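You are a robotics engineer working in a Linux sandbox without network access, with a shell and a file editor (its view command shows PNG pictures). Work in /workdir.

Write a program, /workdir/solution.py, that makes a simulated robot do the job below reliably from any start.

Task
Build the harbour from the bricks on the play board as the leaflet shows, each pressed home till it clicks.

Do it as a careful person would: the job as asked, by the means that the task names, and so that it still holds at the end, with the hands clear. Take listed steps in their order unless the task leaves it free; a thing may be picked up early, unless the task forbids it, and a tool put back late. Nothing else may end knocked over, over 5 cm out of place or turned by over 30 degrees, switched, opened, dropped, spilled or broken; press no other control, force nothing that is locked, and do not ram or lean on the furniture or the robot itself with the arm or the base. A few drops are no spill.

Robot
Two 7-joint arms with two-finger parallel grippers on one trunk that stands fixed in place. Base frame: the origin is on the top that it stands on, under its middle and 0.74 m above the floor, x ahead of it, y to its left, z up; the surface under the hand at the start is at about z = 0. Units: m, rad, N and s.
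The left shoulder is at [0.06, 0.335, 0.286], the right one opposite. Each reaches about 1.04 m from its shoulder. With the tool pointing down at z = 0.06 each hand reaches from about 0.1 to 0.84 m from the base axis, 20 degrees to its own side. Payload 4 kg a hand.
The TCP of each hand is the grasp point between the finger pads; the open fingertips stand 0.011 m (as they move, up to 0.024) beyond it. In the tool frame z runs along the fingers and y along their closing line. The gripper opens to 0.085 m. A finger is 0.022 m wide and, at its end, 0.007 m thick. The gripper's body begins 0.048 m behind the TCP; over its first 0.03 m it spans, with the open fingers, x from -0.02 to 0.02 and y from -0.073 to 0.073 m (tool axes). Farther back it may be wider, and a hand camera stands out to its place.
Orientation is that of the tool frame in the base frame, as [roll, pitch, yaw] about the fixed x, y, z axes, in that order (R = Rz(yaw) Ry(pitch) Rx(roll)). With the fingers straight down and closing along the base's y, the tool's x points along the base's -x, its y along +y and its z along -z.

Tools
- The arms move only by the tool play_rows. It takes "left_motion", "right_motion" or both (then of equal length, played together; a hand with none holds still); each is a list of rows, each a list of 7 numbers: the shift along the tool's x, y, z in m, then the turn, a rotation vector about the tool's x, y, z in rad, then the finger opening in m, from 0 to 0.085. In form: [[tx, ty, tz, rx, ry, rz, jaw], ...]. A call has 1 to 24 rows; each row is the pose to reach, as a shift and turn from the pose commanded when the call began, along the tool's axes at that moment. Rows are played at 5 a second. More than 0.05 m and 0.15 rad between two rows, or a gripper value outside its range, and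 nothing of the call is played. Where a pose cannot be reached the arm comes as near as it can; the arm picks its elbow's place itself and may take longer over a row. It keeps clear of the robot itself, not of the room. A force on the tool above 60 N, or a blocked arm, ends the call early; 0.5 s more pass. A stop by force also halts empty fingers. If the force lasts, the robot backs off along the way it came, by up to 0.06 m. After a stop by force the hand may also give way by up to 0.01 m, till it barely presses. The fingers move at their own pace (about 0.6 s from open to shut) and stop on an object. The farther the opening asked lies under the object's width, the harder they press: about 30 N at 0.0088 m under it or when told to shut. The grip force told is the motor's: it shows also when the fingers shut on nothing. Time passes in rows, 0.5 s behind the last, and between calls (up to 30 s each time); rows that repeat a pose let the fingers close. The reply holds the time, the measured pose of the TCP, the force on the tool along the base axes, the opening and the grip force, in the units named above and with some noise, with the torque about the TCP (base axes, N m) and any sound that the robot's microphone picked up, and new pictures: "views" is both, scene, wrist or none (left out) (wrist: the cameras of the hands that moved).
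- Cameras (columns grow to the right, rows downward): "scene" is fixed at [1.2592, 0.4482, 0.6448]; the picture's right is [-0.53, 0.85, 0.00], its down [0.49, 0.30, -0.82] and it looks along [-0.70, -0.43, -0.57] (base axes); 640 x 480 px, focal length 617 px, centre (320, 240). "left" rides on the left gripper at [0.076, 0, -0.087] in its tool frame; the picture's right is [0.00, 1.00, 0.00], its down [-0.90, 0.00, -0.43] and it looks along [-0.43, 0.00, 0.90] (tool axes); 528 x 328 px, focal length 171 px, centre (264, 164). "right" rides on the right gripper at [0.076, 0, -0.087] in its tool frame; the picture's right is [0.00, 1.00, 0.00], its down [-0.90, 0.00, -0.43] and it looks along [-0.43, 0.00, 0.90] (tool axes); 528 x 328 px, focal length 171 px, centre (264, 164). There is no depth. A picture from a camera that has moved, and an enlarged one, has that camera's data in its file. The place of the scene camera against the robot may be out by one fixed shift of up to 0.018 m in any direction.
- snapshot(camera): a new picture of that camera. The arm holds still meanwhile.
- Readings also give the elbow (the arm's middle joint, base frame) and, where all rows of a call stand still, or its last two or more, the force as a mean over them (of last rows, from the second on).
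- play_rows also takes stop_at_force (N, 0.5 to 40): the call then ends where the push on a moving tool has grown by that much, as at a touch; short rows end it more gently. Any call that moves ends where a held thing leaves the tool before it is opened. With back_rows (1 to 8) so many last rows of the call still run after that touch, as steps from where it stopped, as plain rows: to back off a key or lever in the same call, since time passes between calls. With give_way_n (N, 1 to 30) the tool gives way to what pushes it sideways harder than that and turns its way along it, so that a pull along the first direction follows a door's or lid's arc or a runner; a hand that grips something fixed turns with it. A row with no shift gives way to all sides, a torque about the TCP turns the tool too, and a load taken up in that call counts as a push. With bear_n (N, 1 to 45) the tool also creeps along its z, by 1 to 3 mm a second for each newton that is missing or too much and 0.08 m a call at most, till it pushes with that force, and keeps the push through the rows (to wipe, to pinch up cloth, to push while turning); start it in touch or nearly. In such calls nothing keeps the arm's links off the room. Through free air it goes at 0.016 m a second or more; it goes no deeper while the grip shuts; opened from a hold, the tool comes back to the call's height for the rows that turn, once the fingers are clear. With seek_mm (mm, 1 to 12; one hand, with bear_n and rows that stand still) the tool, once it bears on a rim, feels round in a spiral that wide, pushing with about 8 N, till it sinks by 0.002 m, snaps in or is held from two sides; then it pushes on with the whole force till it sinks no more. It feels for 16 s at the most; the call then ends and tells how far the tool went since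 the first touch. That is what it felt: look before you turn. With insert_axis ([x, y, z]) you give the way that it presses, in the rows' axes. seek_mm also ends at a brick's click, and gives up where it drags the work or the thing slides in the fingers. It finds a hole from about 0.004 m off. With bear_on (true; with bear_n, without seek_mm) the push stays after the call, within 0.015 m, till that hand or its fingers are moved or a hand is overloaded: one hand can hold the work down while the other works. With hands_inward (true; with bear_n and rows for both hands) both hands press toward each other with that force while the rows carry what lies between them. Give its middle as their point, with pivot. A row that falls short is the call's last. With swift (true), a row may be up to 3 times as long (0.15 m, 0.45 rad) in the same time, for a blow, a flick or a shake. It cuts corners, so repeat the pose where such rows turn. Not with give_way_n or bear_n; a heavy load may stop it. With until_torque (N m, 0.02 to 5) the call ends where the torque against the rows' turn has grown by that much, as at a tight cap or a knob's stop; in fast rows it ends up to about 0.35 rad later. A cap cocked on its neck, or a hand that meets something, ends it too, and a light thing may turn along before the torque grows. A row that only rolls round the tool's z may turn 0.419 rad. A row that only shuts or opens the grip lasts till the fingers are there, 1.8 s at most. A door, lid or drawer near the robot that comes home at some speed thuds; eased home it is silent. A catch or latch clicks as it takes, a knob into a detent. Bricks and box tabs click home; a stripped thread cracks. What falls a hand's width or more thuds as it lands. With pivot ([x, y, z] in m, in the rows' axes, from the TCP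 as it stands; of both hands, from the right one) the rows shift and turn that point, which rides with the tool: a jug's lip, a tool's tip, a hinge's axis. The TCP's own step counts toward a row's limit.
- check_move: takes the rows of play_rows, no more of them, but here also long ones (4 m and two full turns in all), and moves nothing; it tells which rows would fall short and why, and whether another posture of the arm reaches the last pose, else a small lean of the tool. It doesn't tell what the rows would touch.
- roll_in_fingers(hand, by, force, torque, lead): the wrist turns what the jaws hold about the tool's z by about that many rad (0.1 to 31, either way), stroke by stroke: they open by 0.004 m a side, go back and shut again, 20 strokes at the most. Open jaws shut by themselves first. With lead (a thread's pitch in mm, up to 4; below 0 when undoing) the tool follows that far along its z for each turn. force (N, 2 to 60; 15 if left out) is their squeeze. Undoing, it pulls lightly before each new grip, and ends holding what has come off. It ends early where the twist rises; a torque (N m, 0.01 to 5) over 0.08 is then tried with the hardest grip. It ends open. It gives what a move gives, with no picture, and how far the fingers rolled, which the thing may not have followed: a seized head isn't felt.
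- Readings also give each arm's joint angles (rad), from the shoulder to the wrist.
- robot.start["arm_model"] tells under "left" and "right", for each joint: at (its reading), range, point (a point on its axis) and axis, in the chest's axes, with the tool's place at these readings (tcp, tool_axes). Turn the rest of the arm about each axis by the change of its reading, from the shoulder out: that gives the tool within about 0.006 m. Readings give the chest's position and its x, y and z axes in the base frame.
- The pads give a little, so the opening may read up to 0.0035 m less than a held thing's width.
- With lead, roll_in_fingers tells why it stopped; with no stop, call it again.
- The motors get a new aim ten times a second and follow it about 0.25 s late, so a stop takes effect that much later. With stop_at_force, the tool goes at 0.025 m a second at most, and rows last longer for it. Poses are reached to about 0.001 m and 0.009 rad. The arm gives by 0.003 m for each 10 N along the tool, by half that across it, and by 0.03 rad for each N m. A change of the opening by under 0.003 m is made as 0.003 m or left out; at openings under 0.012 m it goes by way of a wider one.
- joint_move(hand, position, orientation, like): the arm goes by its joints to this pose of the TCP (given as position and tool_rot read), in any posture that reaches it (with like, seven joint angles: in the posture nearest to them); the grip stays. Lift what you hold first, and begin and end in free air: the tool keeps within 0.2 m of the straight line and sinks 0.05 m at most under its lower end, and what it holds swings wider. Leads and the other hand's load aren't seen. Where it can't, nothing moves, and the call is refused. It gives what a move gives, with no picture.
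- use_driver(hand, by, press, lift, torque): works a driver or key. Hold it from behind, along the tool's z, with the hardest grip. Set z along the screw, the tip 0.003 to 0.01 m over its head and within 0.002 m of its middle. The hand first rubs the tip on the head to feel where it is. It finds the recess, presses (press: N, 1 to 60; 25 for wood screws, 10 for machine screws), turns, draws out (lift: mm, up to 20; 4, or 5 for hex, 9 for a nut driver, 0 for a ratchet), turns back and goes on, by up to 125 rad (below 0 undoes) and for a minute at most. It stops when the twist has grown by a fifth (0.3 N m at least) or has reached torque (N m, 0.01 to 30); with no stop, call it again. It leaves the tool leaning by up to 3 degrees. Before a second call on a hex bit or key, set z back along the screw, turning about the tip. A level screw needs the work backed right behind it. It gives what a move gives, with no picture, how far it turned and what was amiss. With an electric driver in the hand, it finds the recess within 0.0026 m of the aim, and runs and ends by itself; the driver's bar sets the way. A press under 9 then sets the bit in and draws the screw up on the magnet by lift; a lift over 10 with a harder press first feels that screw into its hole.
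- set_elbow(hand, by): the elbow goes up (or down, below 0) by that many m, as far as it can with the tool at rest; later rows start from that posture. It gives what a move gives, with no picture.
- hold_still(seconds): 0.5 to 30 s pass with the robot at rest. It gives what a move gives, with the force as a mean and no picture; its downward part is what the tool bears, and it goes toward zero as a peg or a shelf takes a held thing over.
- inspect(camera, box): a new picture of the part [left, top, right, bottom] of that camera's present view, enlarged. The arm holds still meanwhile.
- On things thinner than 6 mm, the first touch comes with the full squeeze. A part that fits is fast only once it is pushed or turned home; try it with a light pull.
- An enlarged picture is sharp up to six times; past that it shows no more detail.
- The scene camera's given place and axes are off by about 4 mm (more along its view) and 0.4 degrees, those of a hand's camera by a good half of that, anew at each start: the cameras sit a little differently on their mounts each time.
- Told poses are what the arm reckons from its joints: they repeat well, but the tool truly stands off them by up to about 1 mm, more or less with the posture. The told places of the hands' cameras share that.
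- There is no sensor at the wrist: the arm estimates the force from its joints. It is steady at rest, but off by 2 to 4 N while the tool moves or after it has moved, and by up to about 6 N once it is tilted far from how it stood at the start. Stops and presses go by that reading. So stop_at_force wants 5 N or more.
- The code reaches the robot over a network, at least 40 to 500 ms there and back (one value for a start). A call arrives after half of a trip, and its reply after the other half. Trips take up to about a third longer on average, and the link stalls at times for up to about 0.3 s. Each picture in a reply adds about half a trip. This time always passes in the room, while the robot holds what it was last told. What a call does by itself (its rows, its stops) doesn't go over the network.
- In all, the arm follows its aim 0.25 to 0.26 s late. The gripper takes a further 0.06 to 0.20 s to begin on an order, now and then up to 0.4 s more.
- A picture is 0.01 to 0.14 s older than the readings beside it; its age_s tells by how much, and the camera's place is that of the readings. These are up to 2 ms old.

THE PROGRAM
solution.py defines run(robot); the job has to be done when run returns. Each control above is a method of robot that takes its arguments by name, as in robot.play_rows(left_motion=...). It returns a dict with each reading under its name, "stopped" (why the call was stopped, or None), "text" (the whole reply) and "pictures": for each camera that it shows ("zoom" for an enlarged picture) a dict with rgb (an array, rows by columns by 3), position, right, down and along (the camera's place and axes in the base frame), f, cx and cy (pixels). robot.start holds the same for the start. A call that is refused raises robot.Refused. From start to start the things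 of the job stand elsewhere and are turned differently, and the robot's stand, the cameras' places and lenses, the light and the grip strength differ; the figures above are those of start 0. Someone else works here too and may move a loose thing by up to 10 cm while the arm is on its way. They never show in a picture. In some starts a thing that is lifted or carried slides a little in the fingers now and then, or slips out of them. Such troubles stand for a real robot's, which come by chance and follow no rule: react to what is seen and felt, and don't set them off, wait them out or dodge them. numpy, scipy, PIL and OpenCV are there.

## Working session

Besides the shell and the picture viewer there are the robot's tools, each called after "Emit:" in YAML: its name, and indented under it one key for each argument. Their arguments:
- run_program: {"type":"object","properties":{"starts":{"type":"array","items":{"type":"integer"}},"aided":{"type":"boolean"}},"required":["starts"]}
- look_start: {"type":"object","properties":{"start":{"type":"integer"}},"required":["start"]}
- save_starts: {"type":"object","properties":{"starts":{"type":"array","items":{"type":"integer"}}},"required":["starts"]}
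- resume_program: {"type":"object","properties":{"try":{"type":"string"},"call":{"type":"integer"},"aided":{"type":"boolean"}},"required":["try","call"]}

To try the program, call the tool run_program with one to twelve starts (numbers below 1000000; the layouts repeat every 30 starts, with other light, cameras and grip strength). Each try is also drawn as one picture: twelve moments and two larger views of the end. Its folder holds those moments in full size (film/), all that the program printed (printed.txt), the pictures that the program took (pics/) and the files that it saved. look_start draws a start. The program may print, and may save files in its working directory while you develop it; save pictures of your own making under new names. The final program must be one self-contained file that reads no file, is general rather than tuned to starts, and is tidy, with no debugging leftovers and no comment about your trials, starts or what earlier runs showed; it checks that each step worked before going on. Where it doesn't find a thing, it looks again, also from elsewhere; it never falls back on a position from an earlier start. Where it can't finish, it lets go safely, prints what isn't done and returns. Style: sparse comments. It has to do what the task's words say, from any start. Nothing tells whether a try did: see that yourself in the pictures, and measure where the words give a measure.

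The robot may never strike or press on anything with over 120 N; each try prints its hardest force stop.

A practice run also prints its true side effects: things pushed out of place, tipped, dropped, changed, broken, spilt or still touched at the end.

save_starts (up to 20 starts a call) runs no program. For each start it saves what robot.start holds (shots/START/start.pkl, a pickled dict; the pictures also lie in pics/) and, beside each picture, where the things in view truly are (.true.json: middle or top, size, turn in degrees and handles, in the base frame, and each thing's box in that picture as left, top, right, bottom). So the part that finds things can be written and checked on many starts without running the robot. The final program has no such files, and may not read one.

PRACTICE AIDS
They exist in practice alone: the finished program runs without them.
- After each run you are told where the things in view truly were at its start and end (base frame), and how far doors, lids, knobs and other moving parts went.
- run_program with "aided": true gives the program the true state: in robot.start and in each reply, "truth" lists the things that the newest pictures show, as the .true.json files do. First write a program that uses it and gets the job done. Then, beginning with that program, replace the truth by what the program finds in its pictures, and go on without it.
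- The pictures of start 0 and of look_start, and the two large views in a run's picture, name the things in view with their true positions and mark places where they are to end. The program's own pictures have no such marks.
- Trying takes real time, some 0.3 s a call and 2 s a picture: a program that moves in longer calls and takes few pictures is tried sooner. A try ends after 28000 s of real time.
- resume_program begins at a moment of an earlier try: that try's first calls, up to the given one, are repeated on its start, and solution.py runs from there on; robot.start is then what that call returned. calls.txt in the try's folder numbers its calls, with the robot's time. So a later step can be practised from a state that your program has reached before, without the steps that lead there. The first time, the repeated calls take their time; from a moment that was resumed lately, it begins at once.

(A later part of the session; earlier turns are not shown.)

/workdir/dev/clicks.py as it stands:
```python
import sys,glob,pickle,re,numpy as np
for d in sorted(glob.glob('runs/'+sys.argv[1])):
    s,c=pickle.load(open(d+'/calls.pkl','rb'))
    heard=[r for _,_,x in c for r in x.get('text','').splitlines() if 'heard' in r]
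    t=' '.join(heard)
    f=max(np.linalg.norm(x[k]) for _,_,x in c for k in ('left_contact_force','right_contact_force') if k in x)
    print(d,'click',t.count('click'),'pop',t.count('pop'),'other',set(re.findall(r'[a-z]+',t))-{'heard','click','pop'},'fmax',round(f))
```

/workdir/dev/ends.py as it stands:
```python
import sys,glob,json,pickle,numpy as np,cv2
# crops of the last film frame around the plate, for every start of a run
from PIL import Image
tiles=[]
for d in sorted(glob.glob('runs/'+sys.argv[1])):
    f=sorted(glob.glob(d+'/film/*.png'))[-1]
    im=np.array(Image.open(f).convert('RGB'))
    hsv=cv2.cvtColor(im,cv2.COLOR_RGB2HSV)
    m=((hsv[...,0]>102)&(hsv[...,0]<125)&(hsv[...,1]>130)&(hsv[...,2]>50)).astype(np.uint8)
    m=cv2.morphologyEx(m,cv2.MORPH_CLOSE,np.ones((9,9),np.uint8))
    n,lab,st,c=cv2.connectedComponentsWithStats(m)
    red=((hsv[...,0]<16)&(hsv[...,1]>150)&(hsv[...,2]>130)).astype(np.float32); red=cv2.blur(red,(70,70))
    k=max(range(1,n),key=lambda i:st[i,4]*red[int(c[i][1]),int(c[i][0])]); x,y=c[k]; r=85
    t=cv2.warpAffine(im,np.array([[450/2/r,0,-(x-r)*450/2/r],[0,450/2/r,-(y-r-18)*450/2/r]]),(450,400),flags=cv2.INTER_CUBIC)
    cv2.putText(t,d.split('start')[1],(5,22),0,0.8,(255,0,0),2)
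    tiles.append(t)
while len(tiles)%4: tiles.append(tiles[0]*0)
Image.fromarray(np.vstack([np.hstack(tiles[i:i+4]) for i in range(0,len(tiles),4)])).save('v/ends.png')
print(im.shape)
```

Emit:
run_program:
  starts: [124,125,126,127,128,129,130,131,132,133,134,135]
  aided: false

```text
start 124: the program ran to its end; ended at 799 s after 477 calls; force stops 0; side effects: none; picture: runs/026_start124/film.png
truly, at the start (base frame, m): blue base plate middle [0.476, -0.023, 0.014], turned 110.0 degrees; grey two-by-four brick middle [0.585, 0.343, 0.021], turned -5.0 degrees; grey two-by-four brick middle [0.557, -0.198, 0.021], turned 74.0 degrees; grey two-by-four brick middle [0.511, 0.394, 0.019], turned -93.0 degrees; red two-by-four brick middle [0.446, 0.337, 0.021], turned -64.0 degrees; yellow two-by-four brick middle [0.39, -0.245, 0.021], turned 55.0 degrees; white round brick middle [0.616, 0.249, 0.021], turned 12.0 degrees; red two-by-four brick middle [0.377, -0.342, 0.021], turned -98.0 degrees; red round brick middle [0.463, -0.236, 0.021], turned -14.0 degrees; green two-by-two sloped brick middle [0.619, -0.147, 0.021], turned 163.0 degrees; green two-by-two sloped brick middle [0.611, -0.396, 0.017], turned 8.0 degrees; black two-by-two sloped brick middle [0.5, -0.293, 0.021], turned -90.0 degrees; black two-by-two sloped brick middle [0.56, 0.161, 0.021], turned 89.0 degrees; white round brick middle [0.481, -0.368, 0.021], turned 7.0 degrees; yellow two-by-two brick middle [0.506, 0.264, 0.021], turned -107.0 degrees; red two-by-two building plate middle [0.677, -0.288, 0.012], turned 0.0 degrees
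truly, at the end (base frame, m): blue base plate middle [0.472, -0.022, 0.014], turned 109.0 degrees; grey two-by-four brick middle [0.447, -0.099, 0.027], turned -71.0 degrees; grey two-by-four brick middle [0.427, -0.038, 0.027], turned 109.0 degrees; grey two-by-four brick middle [0.406, 0.023, 0.027], turned -71.0 degrees; red two-by-four brick middle [0.447, -0.099, 0.046], turned -71.0 degrees; yellow two-by-four brick middle [0.427, -0.038, 0.046], turned 109.0 degrees; white round brick middle [0.401, 0.038, 0.085], turned 19.0 degrees; red two-by-four brick middle [0.447, -0.099, 0.066], turned -71.0 degrees; red round brick middle [0.401, 0.038, 0.066], turned 19.0 degrees; green two-by-two sloped brick middle [0.432, -0.053, 0.066], turned -71.0 degrees; green two-by-two sloped brick middle [0.422, -0.023, 0.066], turned 109.0 degrees; black two-by-two sloped brick middle [0.453, -0.114, 0.085], turned -71.0 degrees; black two-by-two sloped brick middle [0.442, -0.083, 0.085], turned 109.0 degrees; white round brick middle [0.401, 0.038, 0.046], turned 19.0 degrees; yellow two-by-two brick middle [0.401, 0.038, 0.104], turned -161.0 degrees; red two-by-two building plate middle [0.401, 0.038, 0.117], turned 19.0 degrees
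[477 799] !! The harbour is built. [477 799] real 1473 cpu 44

start 125: the program ran to its end; ended at 800 s after 525 calls; force stops 0; side effects: none; picture: runs/026_start125/film.png
truly, at the start (base frame, m): blue base plate middle [0.468, 0.385, 0.014], turned -40.0 degrees; grey two-by-four brick middle [0.213, 0.577, 0.021], turned -46.0 degrees; grey two-by-four brick middle [0.545, 0.115, 0.021], turned -119.0 degrees; grey two-by-four brick middle [0.292, 0.634, 0.021], turned 155.0 degrees; red two-by-four brick middle [0.189, 0.695, 0.017], turned 139.0 degrees; yellow two-by-four brick middle [0.439, 0.142, 0.021], turned -176.0 degrees; white round brick middle [0.244, 0.47, 0.021], turned 30.0 degrees; red two-by-four brick middle [0.528, 0.015, 0.021], turned 29.0 degrees; red round brick middle [0.706, 0.226, 0.021], turned -126.0 degrees; green two-by-two sloped brick middle [0.673, 0.297, 0.017], turned -26.0 degrees; green two-by-two sloped brick middle [0.589, 0.216, 0.021], turned -24.0 degrees; black two-by-two sloped brick middle [0.674, 0.118, 0.021], turned -119.0 degrees; black two-by-two sloped brick middle [0.318, 0.474, 0.021], turned 134.0 degrees; white round brick middle [0.64, 0.243, 0.021], turned 47.0 degrees; yellow two-by-two brick middle [0.126, 0.471, 0.021], turned -95.0 degrees; red two-by-two building plate middle [0.716, 0.146, 0.014], turned 44.0 degrees
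truly, at the end (base frame, m): blue base plate middle [0.465, 0.384, 0.014], turned -41.0 degrees; grey two-by-four brick middle [0.385, 0.389, 0.027], turned 139.0 degrees; grey two-by-four brick middle [0.482, 0.306, 0.027], turned 139.0 degrees; grey two-by-four brick middle [0.434, 0.348, 0.027], turned 139.0 degrees; red two-by-four brick middle [0.482, 0.306, 0.066], turned 139.0 degrees; yellow two-by-four brick middle [0.433, 0.348, 0.046], turned 139.0 degrees; white round brick middle [0.373, 0.4, 0.085], turned 49.0 degrees; red two-by-four brick middle [0.482, 0.306, 0.046], turned -41.0 degrees; red round brick middle [0.373, 0.4, 0.066], turned -41.0 degrees; green two-by-two sloped brick middle [0.421, 0.358, 0.065], turned 139.0 degrees; green two-by-two sloped brick middle [0.446, 0.337, 0.066], turned -41.0 degrees; black two-by-two sloped brick middle [0.494, 0.295, 0.085], turned -41.0 degrees; black two-by-two sloped brick middle [0.47, 0.316, 0.085], turned 139.0 degrees; white round brick middle [0.373, 0.4, 0.046], turned 49.0 degrees; yellow two-by-two brick middle [0.373, 0.4, 0.104], turned 139.0 degrees; red two-by-two building plate middle [0.373, 0.4, 0.117], turned 139.0 degrees
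[525 800] !! The harbour is built. [525 800] real 1365 cpu 49

start 126: the program ran to its end; ended at 802 s after 516 calls; force stops 0; side effects: none; picture: runs/026_start126/film.png
truly, at the start (base frame, m): blue base plate middle [0.431, 0.431, 0.014], turned 45.0 degrees; grey two-by-four brick middle [0.335, 0.634, 0.021], turned -103.0 degrees; grey two-by-four brick middle [0.576, 0.191, 0.021], turned 134.0 degrees; grey two-by-four brick middle [0.24, 0.754, 0.021], turned 28.0 degrees; red two-by-four brick middle [0.124, 0.697, 0.017], turned -176.0 degrees; yellow two-by-four brick middle [0.523, 0.149, 0.021], turned -126.0 degrees; white round brick middle [0.301, 0.712, 0.021], turned 165.0 degrees; red two-by-four brick middle [0.578, 0.089, 0.021], turned 180.0 degrees; red round brick middle [0.6, 0.367, 0.021], turned -18.0 degrees; green two-by-two sloped brick middle [0.683, 0.28, 0.021], turned -2.0 degrees; green two-by-two sloped brick middle [0.632, 0.141, 0.021], turned 135.0 degrees; black two-by-two sloped brick middle [0.511, 0.223, 0.021], turned -14.0 degrees; black two-by-two sloped brick middle [0.29, 0.556, 0.021], turned -156.0 degrees; white round brick middle [0.605, 0.248, 0.021], turned -58.0 degrees; yellow two-by-two brick middle [0.203, 0.646, 0.021], turned 174.0 degrees; red two-by-two building plate middle [0.766, 0.202, 0.011], turned -149.0 degrees
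truly, at the end (base frame, m): blue base plate middle [0.43, 0.431, 0.014], turned 45.0 degrees; grey two-by-four brick middle [0.464, 0.397, 0.027], turned -135.0 degrees; grey two-by-four brick middle [0.419, 0.352, 0.027], turned -135.0 degrees; grey two-by-four brick middle [0.509, 0.443, 0.027], turned 45.0 degrees; red two-by-four brick middle [0.509, 0.443, 0.066], turned -135.0 degrees; yellow two-by-four brick middle [0.464, 0.397, 0.046], turned -135.0 degrees; white round brick middle [0.407, 0.341, 0.046], turned 135.0 degrees; red two-by-four brick middle [0.509, 0.443, 0.046], turned -135.0 degrees; red round brick middle [0.407, 0.341, 0.066], turned -45.0 degrees; green two-by-two sloped brick middle [0.475, 0.408, 0.066], turned 45.0 degrees; green two-by-two sloped brick middle [0.452, 0.386, 0.066], turned -135.0 degrees; black two-by-two sloped brick middle [0.52, 0.454, 0.085], turned 45.0 degrees; black two-by-two sloped brick middle [0.497, 0.431, 0.085], turned -135.0 degrees; white round brick middle [0.407, 0.341, 0.085], turned -45.0 degrees; yellow two-by-two brick middle [0.407, 0.341, 0.104], turned 135.0 degrees; red two-by-two building plate middle [0.407, 0.34, 0.117], turned -135.0 degrees
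[516 802] !! The harbour is built. [516 802] real 1449 cpu 45

start 127: the program ran to its end; ended at 662 s after 503 calls; force stops 0; side effects: none; picture: runs/026_start127/film.png
truly, at the start (base frame, m): blue base plate middle [0.542, -0.019, 0.014], turned -167.0 degrees; grey two-by-four brick middle [0.421, 0.189, 0.021], turned 153.0 degrees; grey two-by-four brick middle [0.489, -0.321, 0.021], turned 89.0 degrees; grey two-by-four brick middle [0.66, 0.27, 0.021], turned -6.0 degrees; red two-by-four brick middle [0.608, 0.356, 0.016], turned -172.0 degrees; yellow two-by-four brick middle [0.407, -0.363, 0.021], turned 93.0 degrees; white round brick middle [0.54, 0.367, 0.012], turned 36.0 degrees; red two-by-four brick middle [0.391, -0.188, 0.021], turned 20.0 degrees; red round brick middle [0.617, -0.297, 0.021], turned 175.0 degrees; green two-by-two sloped brick middle [0.508, -0.251, 0.021], turned -89.0 degrees; green two-by-two sloped brick middle [0.516, -0.449, 0.017], turned -105.0 degrees; black two-by-two sloped brick middle [0.655, -0.206, 0.021], turned -105.0 degrees; black two-by-two sloped brick middle [0.554, 0.112, 0.021], turned 89.0 degrees; white round brick middle [0.557, -0.197, 0.021], turned -124.0 degrees; yellow two-by-two brick middle [0.541, 0.228, 0.021], turned 76.0 degrees; red two-by-two building plate middle [0.56, -0.268, 0.014], turned 48.0 degrees
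truly, at the end (base frame, m): blue base plate middle [0.533, -0.021, 0.014], turned -168.0 degrees; grey two-by-four brick middle [0.523, 0.026, 0.027], turned -168.0 degrees; grey two-by-four brick middle [0.585, 0.04, 0.027], turned 12.0 degrees; grey two-by-four brick middle [0.46, 0.012, 0.027], turned 12.0 degrees; red two-by-four brick middle [0.46, 0.012, 0.066], turned -168.0 degrees; yellow two-by-four brick middle [0.523, 0.026, 0.046], turned -168.0 degrees; white round brick middle [0.601, 0.043, 0.085], turned 102.0 degrees; red two-by-four brick middle [0.46, 0.012, 0.046], turned 12.0 degrees; red round brick middle [0.601, 0.043, 0.066], turned -168.0 degrees; green two-by-two sloped brick middle [0.538, 0.029, 0.066], turned 13.0 degrees; green two-by-two sloped brick middle [0.507, 0.022, 0.066], turned -167.0 degrees; black two-by-two sloped brick middle [0.445, 0.008, 0.085], turned -168.0 degrees; black two-by-two sloped brick middle [0.476, 0.015, 0.085], turned 12.0 degrees; white round brick middle [0.601, 0.043, 0.046], turned -77.0 degrees; yellow two-by-two brick middle [0.601, 0.043, 0.104], turned 102.0 degrees; red two-by-two building plate middle [0.601, 0.043, 0.117], turned 13.0 degrees
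[503 662] !! The harbour is built. [503 662] real 1296 cpu 50

start 128: the program ran to its end; ended at 804 s after 513 calls; force stops 0; side effects: none; picture: runs/026_start128/film.png
truly, at the start (base frame, m): blue base plate middle [0.647, -0.04, 0.014], turned 11.0 degrees; grey two-by-four brick middle [0.545, 0.175, 0.021], turned 1.0 degrees; grey two-by-four brick middle [0.627, -0.201, 0.021], turned -81.0 degrees; grey two-by-four brick middle [0.656, 0.293, 0.021], turned -129.0 degrees; red two-by-four brick middle [0.509, 0.237, 0.021], turned -146.0 degrees; yellow two-by-four brick middle [0.432, -0.233, 0.021], turned -165.0 degrees; white round brick middle [0.531, 0.317, 0.021], turned -119.0 degrees; red two-by-four brick middle [0.483, -0.323, 0.021], turned 78.0 degrees; red round brick middle [0.68, -0.386, 0.021], turned -146.0 degrees; green two-by-two sloped brick middle [0.516, -0.447, 0.017], turned 2.0 degrees; green two-by-two sloped brick middle [0.726, -0.198, 0.019], turned -144.0 degrees; black two-by-two sloped brick middle [0.518, -0.253, 0.021], turned 97.0 degrees; black two-by-two sloped brick middle [0.612, 0.225, 0.021], turned 105.0 degrees; white round brick middle [0.621, -0.453, 0.012], turned -54.0 degrees; yellow two-by-two brick middle [0.58, 0.351, 0.016], turned 95.0 degrees; red two-by-two building plate middle [0.568, -0.449, 0.01], turned 0.0 degrees
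truly, at the end (base frame, m): blue base plate middle [0.594, -0.043, 0.014], turned 1.0 degrees; grey two-by-four brick middle [0.531, -0.092, 0.027], turned 1.0 degrees; grey two-by-four brick middle [0.659, -0.09, 0.027], turned -179.0 degrees; grey two-by-four brick middle [0.595, -0.091, 0.027], turned 1.0 degrees; red two-by-four brick middle [0.659, -0.09, 0.066], turned -179.0 degrees; yellow two-by-four brick middle [0.595, -0.091, 0.046], turned -179.0 degrees; white round brick middle [0.515, -0.092, 0.046], turned -89.0 degrees; red two-by-four brick middle [0.659, -0.09, 0.046], turned 1.0 degrees; red round brick middle [0.515, -0.092, 0.066], turned -89.0 degrees; green two-by-two sloped brick middle [0.611, -0.091, 0.066], turned 1.0 degrees; green two-by-two sloped brick middle [0.579, -0.091, 0.066], turned -179.0 degrees; black two-by-two sloped brick middle [0.675, -0.09, 0.085], turned 1.0 degrees; black two-by-two sloped brick middle [0.643, -0.09, 0.085], turned -179.0 degrees; white round brick middle [0.515, -0.092, 0.085], turned 1.0 degrees; yellow two-by-two brick middle [0.515, -0.092, 0.104], turned 91.0 degrees; red two-by-two building plate middle [0.515, -0.092, 0.117], turned 91.0 degrees
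[513 804] !! The harbour is built. [513 804] real 1428 cpu 54

start 129: the program ran to its end; ended at 905 s after 536 calls; force stops 0; side effects: none; picture: runs/026_start129/film.png
truly, at the start (base frame, m): blue base plate middle [0.53, -0.001, 0.014], turned -97.0 degrees; grey two-by-four brick middle [0.591, 0.169, 0.021], turned 62.0 degrees; grey two-by-four brick middle [0.668, -0.151, 0.021], turned 16.0 degrees; grey two-by-four brick middle [0.678, 0.395, 0.019], turned 95.0 degrees; red two-by-four brick middle [0.535, 0.382, 0.021], turned 169.0 degrees; yellow two-by-four brick middle [0.434, -0.268, 0.021], turned 156.0 degrees; white round brick middle [0.684, 0.322, 0.021], turned -155.0 degrees; red two-by-four brick middle [0.456, -0.362, 0.021], turned 149.0 degrees; red round brick middle [0.703, -0.285, 0.021], turned -150.0 degrees; green two-by-two sloped brick middle [0.645, -0.28, 0.021], turned 141.0 degrees; green two-by-two sloped brick middle [0.576, -0.276, 0.021], turned 46.0 degrees; black two-by-two sloped brick middle [0.522, -0.197, 0.021], turned -17.0 degrees; black two-by-two sloped brick middle [0.472, 0.29, 0.021], turned -154.0 degrees; white round brick middle [0.68, -0.214, 0.021], turned -64.0 degrees; yellow two-by-two brick middle [0.631, 0.404, 0.012], turned 171.0 degrees; red two-by-two building plate middle [0.594, -0.155, 0.014], turned -4.0 degrees
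truly, at the end (base frame, m): blue base plate middle [0.522, 0.003, 0.014], turned -97.0 degrees; grey two-by-four brick middle [0.482, 0.072, 0.027], turned -97.0 degrees; grey two-by-four brick middle [0.466, -0.055, 0.027], turned 83.0 degrees; grey two-by-four brick middle [0.474, 0.009, 0.027], turned -97.0 degrees; red two-by-four brick middle [0.466, -0.055, 0.066], turned -97.0 degrees; yellow two-by-four brick middle [0.474, 0.009, 0.046], turned -97.0 degrees; white round brick middle [0.484, 0.088, 0.046], turned 173.0 degrees; red two-by-four brick middle [0.466, -0.055, 0.046], turned -97.0 degrees; red round brick middle [0.484, 0.088, 0.066], turned -97.0 degrees; green two-by-two sloped brick middle [0.472, -0.007, 0.066], turned -97.0 degrees; green two-by-two sloped brick middle [0.476, 0.024, 0.066], turned 83.0 degrees; black two-by-two sloped brick middle [0.465, -0.071, 0.085], turned -97.0 degrees; black two-by-two sloped brick middle [0.469, -0.039, 0.085], turned 83.0 degrees; white round brick middle [0.484, 0.088, 0.085], turned -7.0 degrees; yellow two-by-two brick middle [0.484, 0.088, 0.104], turned -97.0 degrees; red two-by-two building plate middle [0.484, 0.088, 0.117], turned 83.0 degrees
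[536 905] !! The harbour is built. [536 905] real 1440 cpu 46

start 130: the program ran to its end; ended at 685 s after 503 calls; force stops 0; side effects: none; picture: runs/026_start130/film.png
truly, at the start (base frame, m): blue base plate middle [0.564, 0.001, 0.014], turned 91.0 degrees; grey two-by-four brick middle [0.609, 0.307, 0.021], turned -91.0 degrees; grey two-by-four brick middle [0.514, -0.249, 0.021], turned -176.0 degrees; grey two-by-four brick middle [0.673, 0.309, 0.021], turned 90.0 degrees; red two-by-four brick middle [0.528, 0.398, 0.018], turned 64.0 degrees; yellow two-by-four brick middle [0.432, -0.127, 0.021], turned 61.0 degrees; white round brick middle [0.463, 0.213, 0.021], turned 106.0 degrees; red two-by-four brick middle [0.436, -0.216, 0.021], turned 89.0 degrees; red round brick middle [0.695, -0.284, 0.021], turned -52.0 degrees; green two-by-two sloped brick middle [0.715, -0.196, 0.021], turned 179.0 degrees; green two-by-two sloped brick middle [0.547, -0.347, 0.021], turned 90.0 degrees; black two-by-two sloped brick middle [0.655, -0.149, 0.021], turned -179.0 degrees; black two-by-two sloped brick middle [0.685, 0.373, 0.021], turned -107.0 degrees; white round brick middle [0.56, -0.192, 0.021], turned -17.0 degrees; yellow two-by-two brick middle [0.586, 0.38, 0.021], turned -180.0 degrees; red two-by-two building plate middle [0.727, -0.147, 0.012], turned 104.0 degrees
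truly, at the end (base frame, m): blue base plate middle [0.562, 0.003, 0.014], turned 92.0 degrees; grey two-by-four brick middle [0.512, 0.065, 0.027], turned -88.0 degrees; grey two-by-four brick middle [0.516, -0.063, 0.027], turned -88.0 degrees; grey two-by-four brick middle [0.514, 0.001, 0.027], turned 92.0 degrees; red two-by-four brick middle [0.516, -0.063, 0.066], turned 92.0 degrees; yellow two-by-four brick middle [0.514, 0.001, 0.046], turned 92.0 degrees; white round brick middle [0.511, 0.081, 0.046], turned 92.0 degrees; red two-by-four brick middle [0.516, -0.063, 0.046], turned 92.0 degrees; red round brick middle [0.511, 0.081, 0.066], turned 2.0 degrees; green two-by-two sloped brick middle [0.513, 0.017, 0.066], turned 92.0 degrees; green two-by-two sloped brick middle [0.514, -0.015, 0.066], turned -88.0 degrees; black two-by-two sloped brick middle [0.516, -0.079, 0.085], turned -88.0 degrees; black two-by-two sloped brick middle [0.515, -0.047, 0.085], turned 92.0 degrees; white round brick middle [0.511, 0.081, 0.085], turned 2.0 degrees; yellow two-by-two brick middle [0.512, 0.081, 0.104], turned -88.0 degrees; red two-by-two building plate middle [0.512, 0.081, 0.117], turned 92.0 degrees
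[503 685] !! The harbour is built. [503 685] real 1227 cpu 42

start 131: the program ran to its end; ended at 776 s after 493 calls; force stops 0; side effects: none; picture: runs/026_start131/film.png
truly, at the start (base frame, m): blue base plate middle [0.604, -0.044, 0.014], turned -145.0 degrees; grey two-by-four brick middle [0.489, 0.333, 0.021], turned -137.0 degrees; grey two-by-four brick middle [0.543, -0.272, 0.021], turned 89.0 degrees; grey two-by-four brick middle [0.635, 0.331, 0.021], turned -79.0 degrees; red two-by-four brick middle [0.707, 0.399, 0.018], turned 22.0 degrees; yellow two-by-four brick middle [0.481, -0.239, 0.021], turned -87.0 degrees; white round brick middle [0.539, 0.164, 0.021], turned -107.0 degrees; red two-by-four brick middle [0.439, -0.124, 0.021], turned 14.0 degrees; red round brick middle [0.721, -0.208, 0.017], turned -133.0 degrees; green two-by-two sloped brick middle [0.676, -0.347, 0.021], turned 33.0 degrees; green two-by-two sloped brick middle [0.519, -0.398, 0.017], turned 10.0 degrees; black two-by-two sloped brick middle [0.547, -0.188, 0.021], turned 94.0 degrees; black two-by-two sloped brick middle [0.691, 0.294, 0.021], turned -2.0 degrees; white round brick middle [0.65, -0.234, 0.021], turned 168.0 degrees; yellow two-by-two brick middle [0.562, 0.391, 0.019], turned -48.0 degrees; red two-by-two building plate middle [0.422, -0.377, 0.014], turned -150.0 degrees
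truly, at the end (base frame, m): blue base plate middle [0.602, -0.043, 0.014], turned -145.0 degrees; grey two-by-four brick middle [0.522, -0.041, 0.027], turned -145.0 degrees; grey two-by-four brick middle [0.574, -0.004, 0.027], turned 35.0 degrees; grey two-by-four brick middle [0.627, 0.033, 0.027], turned 35.0 degrees; red two-by-four brick middle [0.522, -0.041, 0.066], turned 35.0 degrees; yellow two-by-four brick middle [0.574, -0.004, 0.046], turned -145.0 degrees; white round brick middle [0.64, 0.042, 0.046], turned -145.0 degrees; red two-by-four brick middle [0.522, -0.041, 0.046], turned 35.0 degrees; red round brick middle [0.64, 0.042, 0.066], turned -145.0 degrees; green two-by-two sloped brick middle [0.588, 0.005, 0.066], turned 35.0 degrees; green two-by-two sloped brick middle [0.561, -0.013, 0.066], turned -145.0 degrees; black two-by-two sloped brick middle [0.509, -0.05, 0.085], turned -145.0 degrees; black two-by-two sloped brick middle [0.535, -0.031, 0.085], turned 35.0 degrees; white round brick middle [0.64, 0.042, 0.085], turned -145.0 degrees; yellow two-by-two brick middle [0.64, 0.042, 0.104], turned -55.0 degrees; red two-by-two building plate middle [0.64, 0.042, 0.117], turned -145.0 degrees
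[493 776] !! The harbour is built. [493 776] real 1392 cpu 44

start 132: the program ran to its end; ended at 784 s after 501 calls; force stops 0; side effects: none; picture: runs/026_start132/film.png
truly, at the start (base frame, m): blue base plate middle [0.571, -0.064, 0.014], turned 15.0 degrees; grey two-by-four brick middle [0.696, 0.398, 0.018], turned -29.0 degrees; grey two-by-four brick middle [0.481, -0.399, 0.016], turned 0.0 degrees; grey two-by-four brick middle [0.673, 0.309, 0.021], turned 90.0 degrees; red two-by-four brick middle [0.57, 0.393, 0.019], turned -102.0 degrees; yellow two-by-four brick middle [0.481, -0.239, 0.021], turned -87.0 degrees; white round brick middle [0.495, 0.378, 0.021], turned 116.0 degrees; red two-by-four brick middle [0.477, -0.315, 0.021], turned -28.0 degrees; red round brick middle [0.709, -0.265, 0.021], turned -134.0 degrees; green two-by-two sloped brick middle [0.717, -0.157, 0.021], turned -132.0 degrees; green two-by-two sloped brick middle [0.547, -0.347, 0.021], turned 90.0 degrees; black two-by-two sloped brick middle [0.637, -0.221, 0.021], turned 135.0 degrees; black two-by-two sloped brick middle [0.562, 0.156, 0.021], turned 0.0 degrees; white round brick middle [0.624, -0.284, 0.021], turned -71.0 degrees; yellow two-by-two brick middle [0.589, 0.228, 0.021], turned 44.0 degrees; red two-by-two building plate middle [0.563, -0.281, 0.014], turned -80.0 degrees
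truly, at the end (base frame, m): blue base plate middle [0.569, -0.063, 0.014], turned 14.0 degrees; grey two-by-four brick middle [0.495, -0.032, 0.027], turned 14.0 degrees; grey two-by-four brick middle [0.619, -0.001, 0.027], turned -166.0 degrees; grey two-by-four brick middle [0.557, -0.016, 0.027], turned -166.0 degrees; red two-by-four brick middle [0.495, -0.032, 0.066], turned 14.0 degrees; yellow two-by-four brick middle [0.557, -0.016, 0.046], turned -166.0 degrees; white round brick middle [0.635, 0.002, 0.085], turned 104.0 degrees; red two-by-four brick middle [0.495, -0.032, 0.046], turned 14.0 degrees; red round brick middle [0.635, 0.002, 0.066], turned -166.0 degrees; green two-by-two sloped brick middle [0.573, -0.013, 0.066], turned 14.0 degrees; green two-by-two sloped brick middle [0.542, -0.02, 0.066], turned -166.0 degrees; black two-by-two sloped brick middle [0.48, -0.036, 0.085], turned -166.0 degrees; black two-by-two sloped brick middle [0.511, -0.028, 0.085], turned 14.0 degrees; white round brick middle [0.635, 0.003, 0.046], turned -76.0 degrees; yellow two-by-two brick middle [0.635, 0.002, 0.104], turned 14.0 degrees; red two-by-two building plate middle [0.635, 0.002, 0.117], turned -76.0 degrees
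[501 784] !! The harbour is built. [501 784] real 1399 cpu 63

start 133: the program ran to its end; ended at 750 s after 514 calls; force stops 0; side effects: none; picture: runs/026_start133/film.png
truly, at the start (base frame, m): blue base plate middle [0.532, 0.01, 0.014], turned -92.0 degrees; grey two-by-four brick middle [0.581, 0.298, 0.021], turned 64.0 degrees; grey two-by-four brick middle [0.643, -0.149, 0.021], turned -68.0 degrees; grey two-by-four brick middle [0.706, 0.307, 0.021], turned -39.0 degrees; red two-by-four brick middle [0.483, 0.233, 0.021], turned 63.0 degrees; yellow two-by-four brick middle [0.485, -0.155, 0.021], turned 35.0 degrees; white round brick middle [0.587, 0.393, 0.017], turned -14.0 degrees; red two-by-four brick middle [0.445, -0.235, 0.021], turned -123.0 degrees; red round brick middle [0.706, -0.243, 0.021], turned 42.0 degrees; green two-by-two sloped brick middle [0.721, -0.402, 0.016], turned -97.0 degrees; green two-by-two sloped brick middle [0.596, -0.282, 0.021], turned -111.0 degrees; black two-by-two sloped brick middle [0.591, -0.356, 0.021], turned 175.0 degrees; black two-by-two sloped brick middle [0.616, 0.16, 0.021], turned 89.0 degrees; white round brick middle [0.58, -0.154, 0.021], turned -173.0 degrees; yellow two-by-two brick middle [0.52, 0.306, 0.021], turned 99.0 degrees; red two-by-two building plate middle [0.519, -0.254, 0.014], turned 91.0 degrees
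truly, at the end (base frame, m): blue base plate middle [0.526, 0.01, 0.014], turned -92.0 degrees; grey two-by-four brick middle [0.478, 0.011, 0.027], turned -92.0 degrees; grey two-by-four brick middle [0.48, 0.075, 0.027], turned 88.0 degrees; grey two-by-four brick middle [0.477, -0.053, 0.027], turned -92.0 degrees; red two-by-four brick middle [0.477, -0.053, 0.066], turned -92.0 degrees; yellow two-by-four brick middle [0.478, 0.011, 0.046], turned 88.0 degrees; white round brick middle [0.481, 0.091, 0.085], turned -92.0 degrees; red two-by-four brick middle [0.477, -0.053, 0.046], turned -92.0 degrees; red round brick middle [0.481, 0.091, 0.066], turned 88.0 degrees; green two-by-two sloped brick middle [0.479, 0.027, 0.066], turned 88.0 degrees; green two-by-two sloped brick middle [0.478, -0.005, 0.066], turned -92.0 degrees; black two-by-two sloped brick middle [0.476, -0.069, 0.085], turned -92.0 degrees; black two-by-two sloped brick middle [0.477, -0.037, 0.085], turned 89.0 degrees; white round brick middle [0.481, 0.091, 0.046], turned 178.0 degrees; yellow two-by-two brick middle [0.481, 0.091, 0.104], turned 88.0 degrees; red two-by-two building plate middle [0.481, 0.091, 0.117], turned 178.0 degrees
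[514 750] !! The harbour is built. [514 750] real 1375 cpu 44

start 134: the program ran to its end; ended at 791 s after 489 calls; force stops 0; side effects: none; picture: runs/026_start134/film.png
truly, at the start (base frame, m): blue base plate middle [0.541, -0.003, 0.014], turned 169.0 degrees; grey two-by-four brick middle [0.567, 0.404, 0.018], turned -58.0 degrees; grey two-by-four brick middle [0.636, -0.216, 0.021], turned 86.0 degrees; grey two-by-four brick middle [0.668, 0.155, 0.021], turned -179.0 degrees; red two-by-four brick middle [0.477, 0.309, 0.021], turned 3.0 degrees; yellow two-by-four brick middle [0.436, -0.163, 0.021], turned -36.0 degrees; white round brick middle [0.486, 0.162, 0.021], turned -33.0 degrees; red two-by-four brick middle [0.43, -0.367, 0.021], turned -136.0 degrees; red round brick middle [0.607, -0.394, 0.016], turned -180.0 degrees; green two-by-two sloped brick middle [0.707, -0.226, 0.021], turned 175.0 degrees; green two-by-two sloped brick middle [0.527, -0.237, 0.021], turned 54.0 degrees; black two-by-two sloped brick middle [0.528, -0.162, 0.021], turned 29.0 degrees; black two-by-two sloped brick middle [0.569, 0.174, 0.021], turned 24.0 degrees; white round brick middle [0.588, -0.151, 0.021], turned 102.0 degrees; yellow two-by-two brick middle [0.53, 0.247, 0.021], turned 140.0 degrees; red two-by-two building plate middle [0.499, -0.371, 0.014], turned -171.0 degrees
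truly, at the end (base frame, m): blue base plate middle [0.538, -0.001, 0.014], turned 169.0 degrees; grey two-by-four brick middle [0.467, -0.036, 0.027], turned -11.0 degrees; grey two-by-four brick middle [0.529, -0.048, 0.027], turned -11.0 degrees; grey two-by-four brick middle [0.592, -0.06, 0.027], turned 169.0 degrees; red two-by-four brick middle [0.592, -0.06, 0.046], turned -11.0 degrees; yellow two-by-four brick middle [0.529, -0.048, 0.046], turned -11.0 degrees; white round brick middle [0.451, -0.033, 0.085], turned -10.0 degrees; red two-by-four brick middle [0.592, -0.06, 0.066], turned 169.0 degrees; red round brick middle [0.451, -0.033, 0.066], turned -100.0 degrees; green two-by-two sloped brick middle [0.514, -0.045, 0.066], turned 169.0 degrees; green two-by-two sloped brick middle [0.545, -0.051, 0.066], turned -11.0 degrees; black two-by-two sloped brick middle [0.608, -0.063, 0.085], turned -11.0 degrees; black two-by-two sloped brick middle [0.577, -0.057, 0.085], turned 169.0 degrees; white round brick middle [0.451, -0.033, 0.046], turned 79.0 degrees; yellow two-by-two brick middle [0.451, -0.033, 0.104], turned 170.0 degrees; red two-by-two building plate middle [0.451, -0.033, 0.117], turned -100.0 degrees
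[489 791] !! The harbour is built. [489 791] real 1437 cpu 42

start 135: the program ran to its end; ended at 915 s after 544 calls; force stops 0; side effects: none; picture: runs/026_start135/film.png
truly, at the start (base frame, m): blue base plate middle [0.589, -0.01, 0.014], turned -155.0 degrees; grey two-by-four brick middle [0.524, 0.305, 0.021], turned -2.0 degrees; grey two-by-four brick middle [0.595, -0.253, 0.021], turned -168.0 degrees; grey two-by-four brick middle [0.691, 0.317, 0.021], turned -178.0 degrees; red two-by-four brick middle [0.517, 0.376, 0.021], turned 49.0 degrees; yellow two-by-four brick middle [0.458, -0.175, 0.021], turned -56.0 degrees; white round brick middle [0.484, 0.217, 0.021], turned -19.0 degrees; red two-by-four brick middle [0.481, -0.333, 0.021], turned 93.0 degrees; red round brick middle [0.512, -0.249, 0.021], turned 52.0 degrees; green two-by-two sloped brick middle [0.664, -0.187, 0.021], turned -2.0 degrees; green two-by-two sloped brick middle [0.555, -0.388, 0.021], turned -107.0 degrees; black two-by-two sloped brick middle [0.543, -0.189, 0.021], turned 94.0 degrees; black two-by-two sloped brick middle [0.588, 0.211, 0.021], turned 33.0 degrees; white round brick middle [0.613, -0.181, 0.021], turned 160.0 degrees; yellow two-by-two brick middle [0.678, 0.395, 0.018], turned 110.0 degrees; red two-by-two building plate middle [0.425, -0.392, 0.013], turned -30.0 degrees
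truly, at the end (base frame, m): blue base plate middle [0.582, -0.006, 0.014], turned -156.0 degrees; grey two-by-four brick middle [0.66, -0.023, 0.027], turned 24.0 degrees; grey two-by-four brick middle [0.544, -0.076, 0.027], turned -156.0 degrees; grey two-by-four brick middle [0.602, -0.05, 0.027], turned -156.0 degrees; red two-by-four brick middle [0.66, -0.023, 0.066], turned 24.0 degrees; yellow two-by-four brick middle [0.602, -0.05, 0.046], turned 24.0 degrees; white round brick middle [0.529, -0.083, 0.046], turned -66.0 degrees; red two-by-four brick middle [0.66, -0.023, 0.046], turned -156.0 degrees; red round brick middle [0.529, -0.082, 0.066], turned 24.0 degrees; green two-by-two sloped brick middle [0.616, -0.043, 0.066], turned 24.0 degrees; green two-by-two sloped brick middle [0.587, -0.056, 0.066], turned -156.0 degrees; black two-by-two sloped brick middle [0.675, -0.016, 0.085], turned 24.0 degrees; black two-by-two sloped brick middle [0.646, -0.029, 0.085], turned -156.0 degrees; white round brick middle [0.529, -0.082, 0.085], turned -156.0 degrees; yellow two-by-two brick middle [0.529, -0.082, 0.104], turned 114.0 degrees; red two-by-two building plate middle [0.529, -0.082, 0.117], turned -66.0 degrees
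[544 914] !! The harbour is built. [544 914] real 1650 cpu 54
```

```bash
cd /workdir && export OMP_NUM_THREADS=1 && python3 dev/clicks.py '026_*'; python3 dev/attempts.py '026_*'; grep -E '!!|SOUND|stopped' runs/026_*/log.txt | grep -v click | head -40; python3 dev/ends.py '026_*'; ls v/ends.png
```

```text
runs/026_start124 click 20 pop 0 other set() fmax 37
runs/026_start125 click 20 pop 0 other set() fmax 39
runs/026_start126 click 20 pop 0 other set() fmax 33
runs/026_start127 click 20 pop 0 other set() fmax 39
runs/026_start128 click 20 pop 0 other set() fmax 39
runs/026_start129 click 20 pop 0 other set() fmax 40
runs/026_start130 click 20 pop 0 other set() fmax 29
runs/026_start131 click 20 pop 0 other set() fmax 38
runs/026_start132 click 21 pop 1 other set() fmax 36
runs/026_start133 click 20 pop 0 other set() fmax 50
runs/026_start134 click 20 pop 0 other set() fmax 37
runs/026_start135 click 20 pop 0 other set() fmax 35
026_start124 4 red 2x4 4 4.5>4.5@12 nc 3.2>-0.1@29C
026_start126 14 yellow 2x2  4.4>4.4@17 nc 0.7>0.3@19C
026_start129 5 yellow 2x4 5 4.4>4.4@14 nc 3.2>-0.3@22C
026_start129 11 black slope 6.2>6.2@13 nc 3.6>0.2@29C
026_start131 11 black slope 3.9>3.7@37 nc 2.3>-0.8@13C
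026_start132 10 green slope 5.3>5.3@12 nc 1.8>0.4@28C POP T -1.4>-1.8@16C
026_start132 18 white 2x2 1 4.3>4.3@9 nc 3.0>-0.2@12C
026_start134 7 red 2x4 7 4.4>4.4@10 nc 3.0>0.1@18C
[((1, 0), 220), ((1, 1), 11), ((1, 2), 1), ((2, 0), 7), ((2, 1), 1)]
runs/026_start124/log.txt:[477 799] !! The harbour is built.
runs/026_start125/log.txt:[525 800] !! The harbour is built.
runs/026_start126/log.txt:[516 802] !! The harbour is built.
runs/026_start127/log.txt:[503 662] !! The harbour is built.
runs/026_start128/log.txt:[41 79] stopped right stopped in row 8 (right hand): the force on the tool changed by as much as was asked; the commanded pose now lies on the row's line, as far along as the tool got [-0.3 -2.4  0.6]
runs/026_start128/log.txt:[427 669] stopped left stopped in row 5 (left hand): the held thing left the tool; the commanded pose is now the measured one [0.6 0.3 0.5]
runs/026_start128/log.txt:[513 804] !! The harbour is built.
runs/026_start129/log.txt:[281 478] stopped left stopped in row 9 (left hand): the held thing left the tool; the commanded pose is now the measured one [-0.4 -1.2  1. ]
runs/026_start129/log.txt:[281 478] !! the left hand was stopped on its way; trying again
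runs/026_start129/log.txt:[536 905] !! The harbour is built.
runs/026_start130/log.txt:[452 620] stopped left stopped in row 5 (left hand): the held thing left the tool; the commanded pose is now the measured one [-0.4 -0.8 -1.4]
runs/026_start130/log.txt:[452 620] !! the left hand was stopped on its way; trying again
runs/026_start130/log.txt:[503 685] !! The harbour is built.
runs/026_start131/log.txt:[493 776] !! The harbour is built.
runs/026_start132/log.txt:[271 432] SOUND heard: pop
runs/026_start132/log.txt:[501 784] !! The harbour is built.
runs/026_start133/log.txt:[374 542] stopped left stopped in row 6 (left hand): the held thing left the tool; the commanded pose is now the measured one [1.  0.6 0.2]
runs/026_start133/log.txt:[514 750] !! The harbour is built.
runs/026_start134/log.txt:[489 791] !! The harbour is built.
runs/026_start135/log.txt:[186 325] stopped left stopped in row 7 (left hand): the held thing left the tool; the commanded pose is now the measured one [1.4 0.4 1.8]
runs/026_start135/log.txt:[186 325] !! the left hand was stopped on its way; trying again
runs/026_start135/log.txt:[384 658] stopped right stopped in row 12 (right hand): the held thing left the tool; the commanded pose is now the measured one [-1.4  1.2  1. ]
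runs/026_start135/log.txt:[384 658] !! the right hand was stopped on its way; trying again
runs/026_start135/log.txt:[544 914] !! The harbour is built.
(400, 640, 3)
v/ends.png
```

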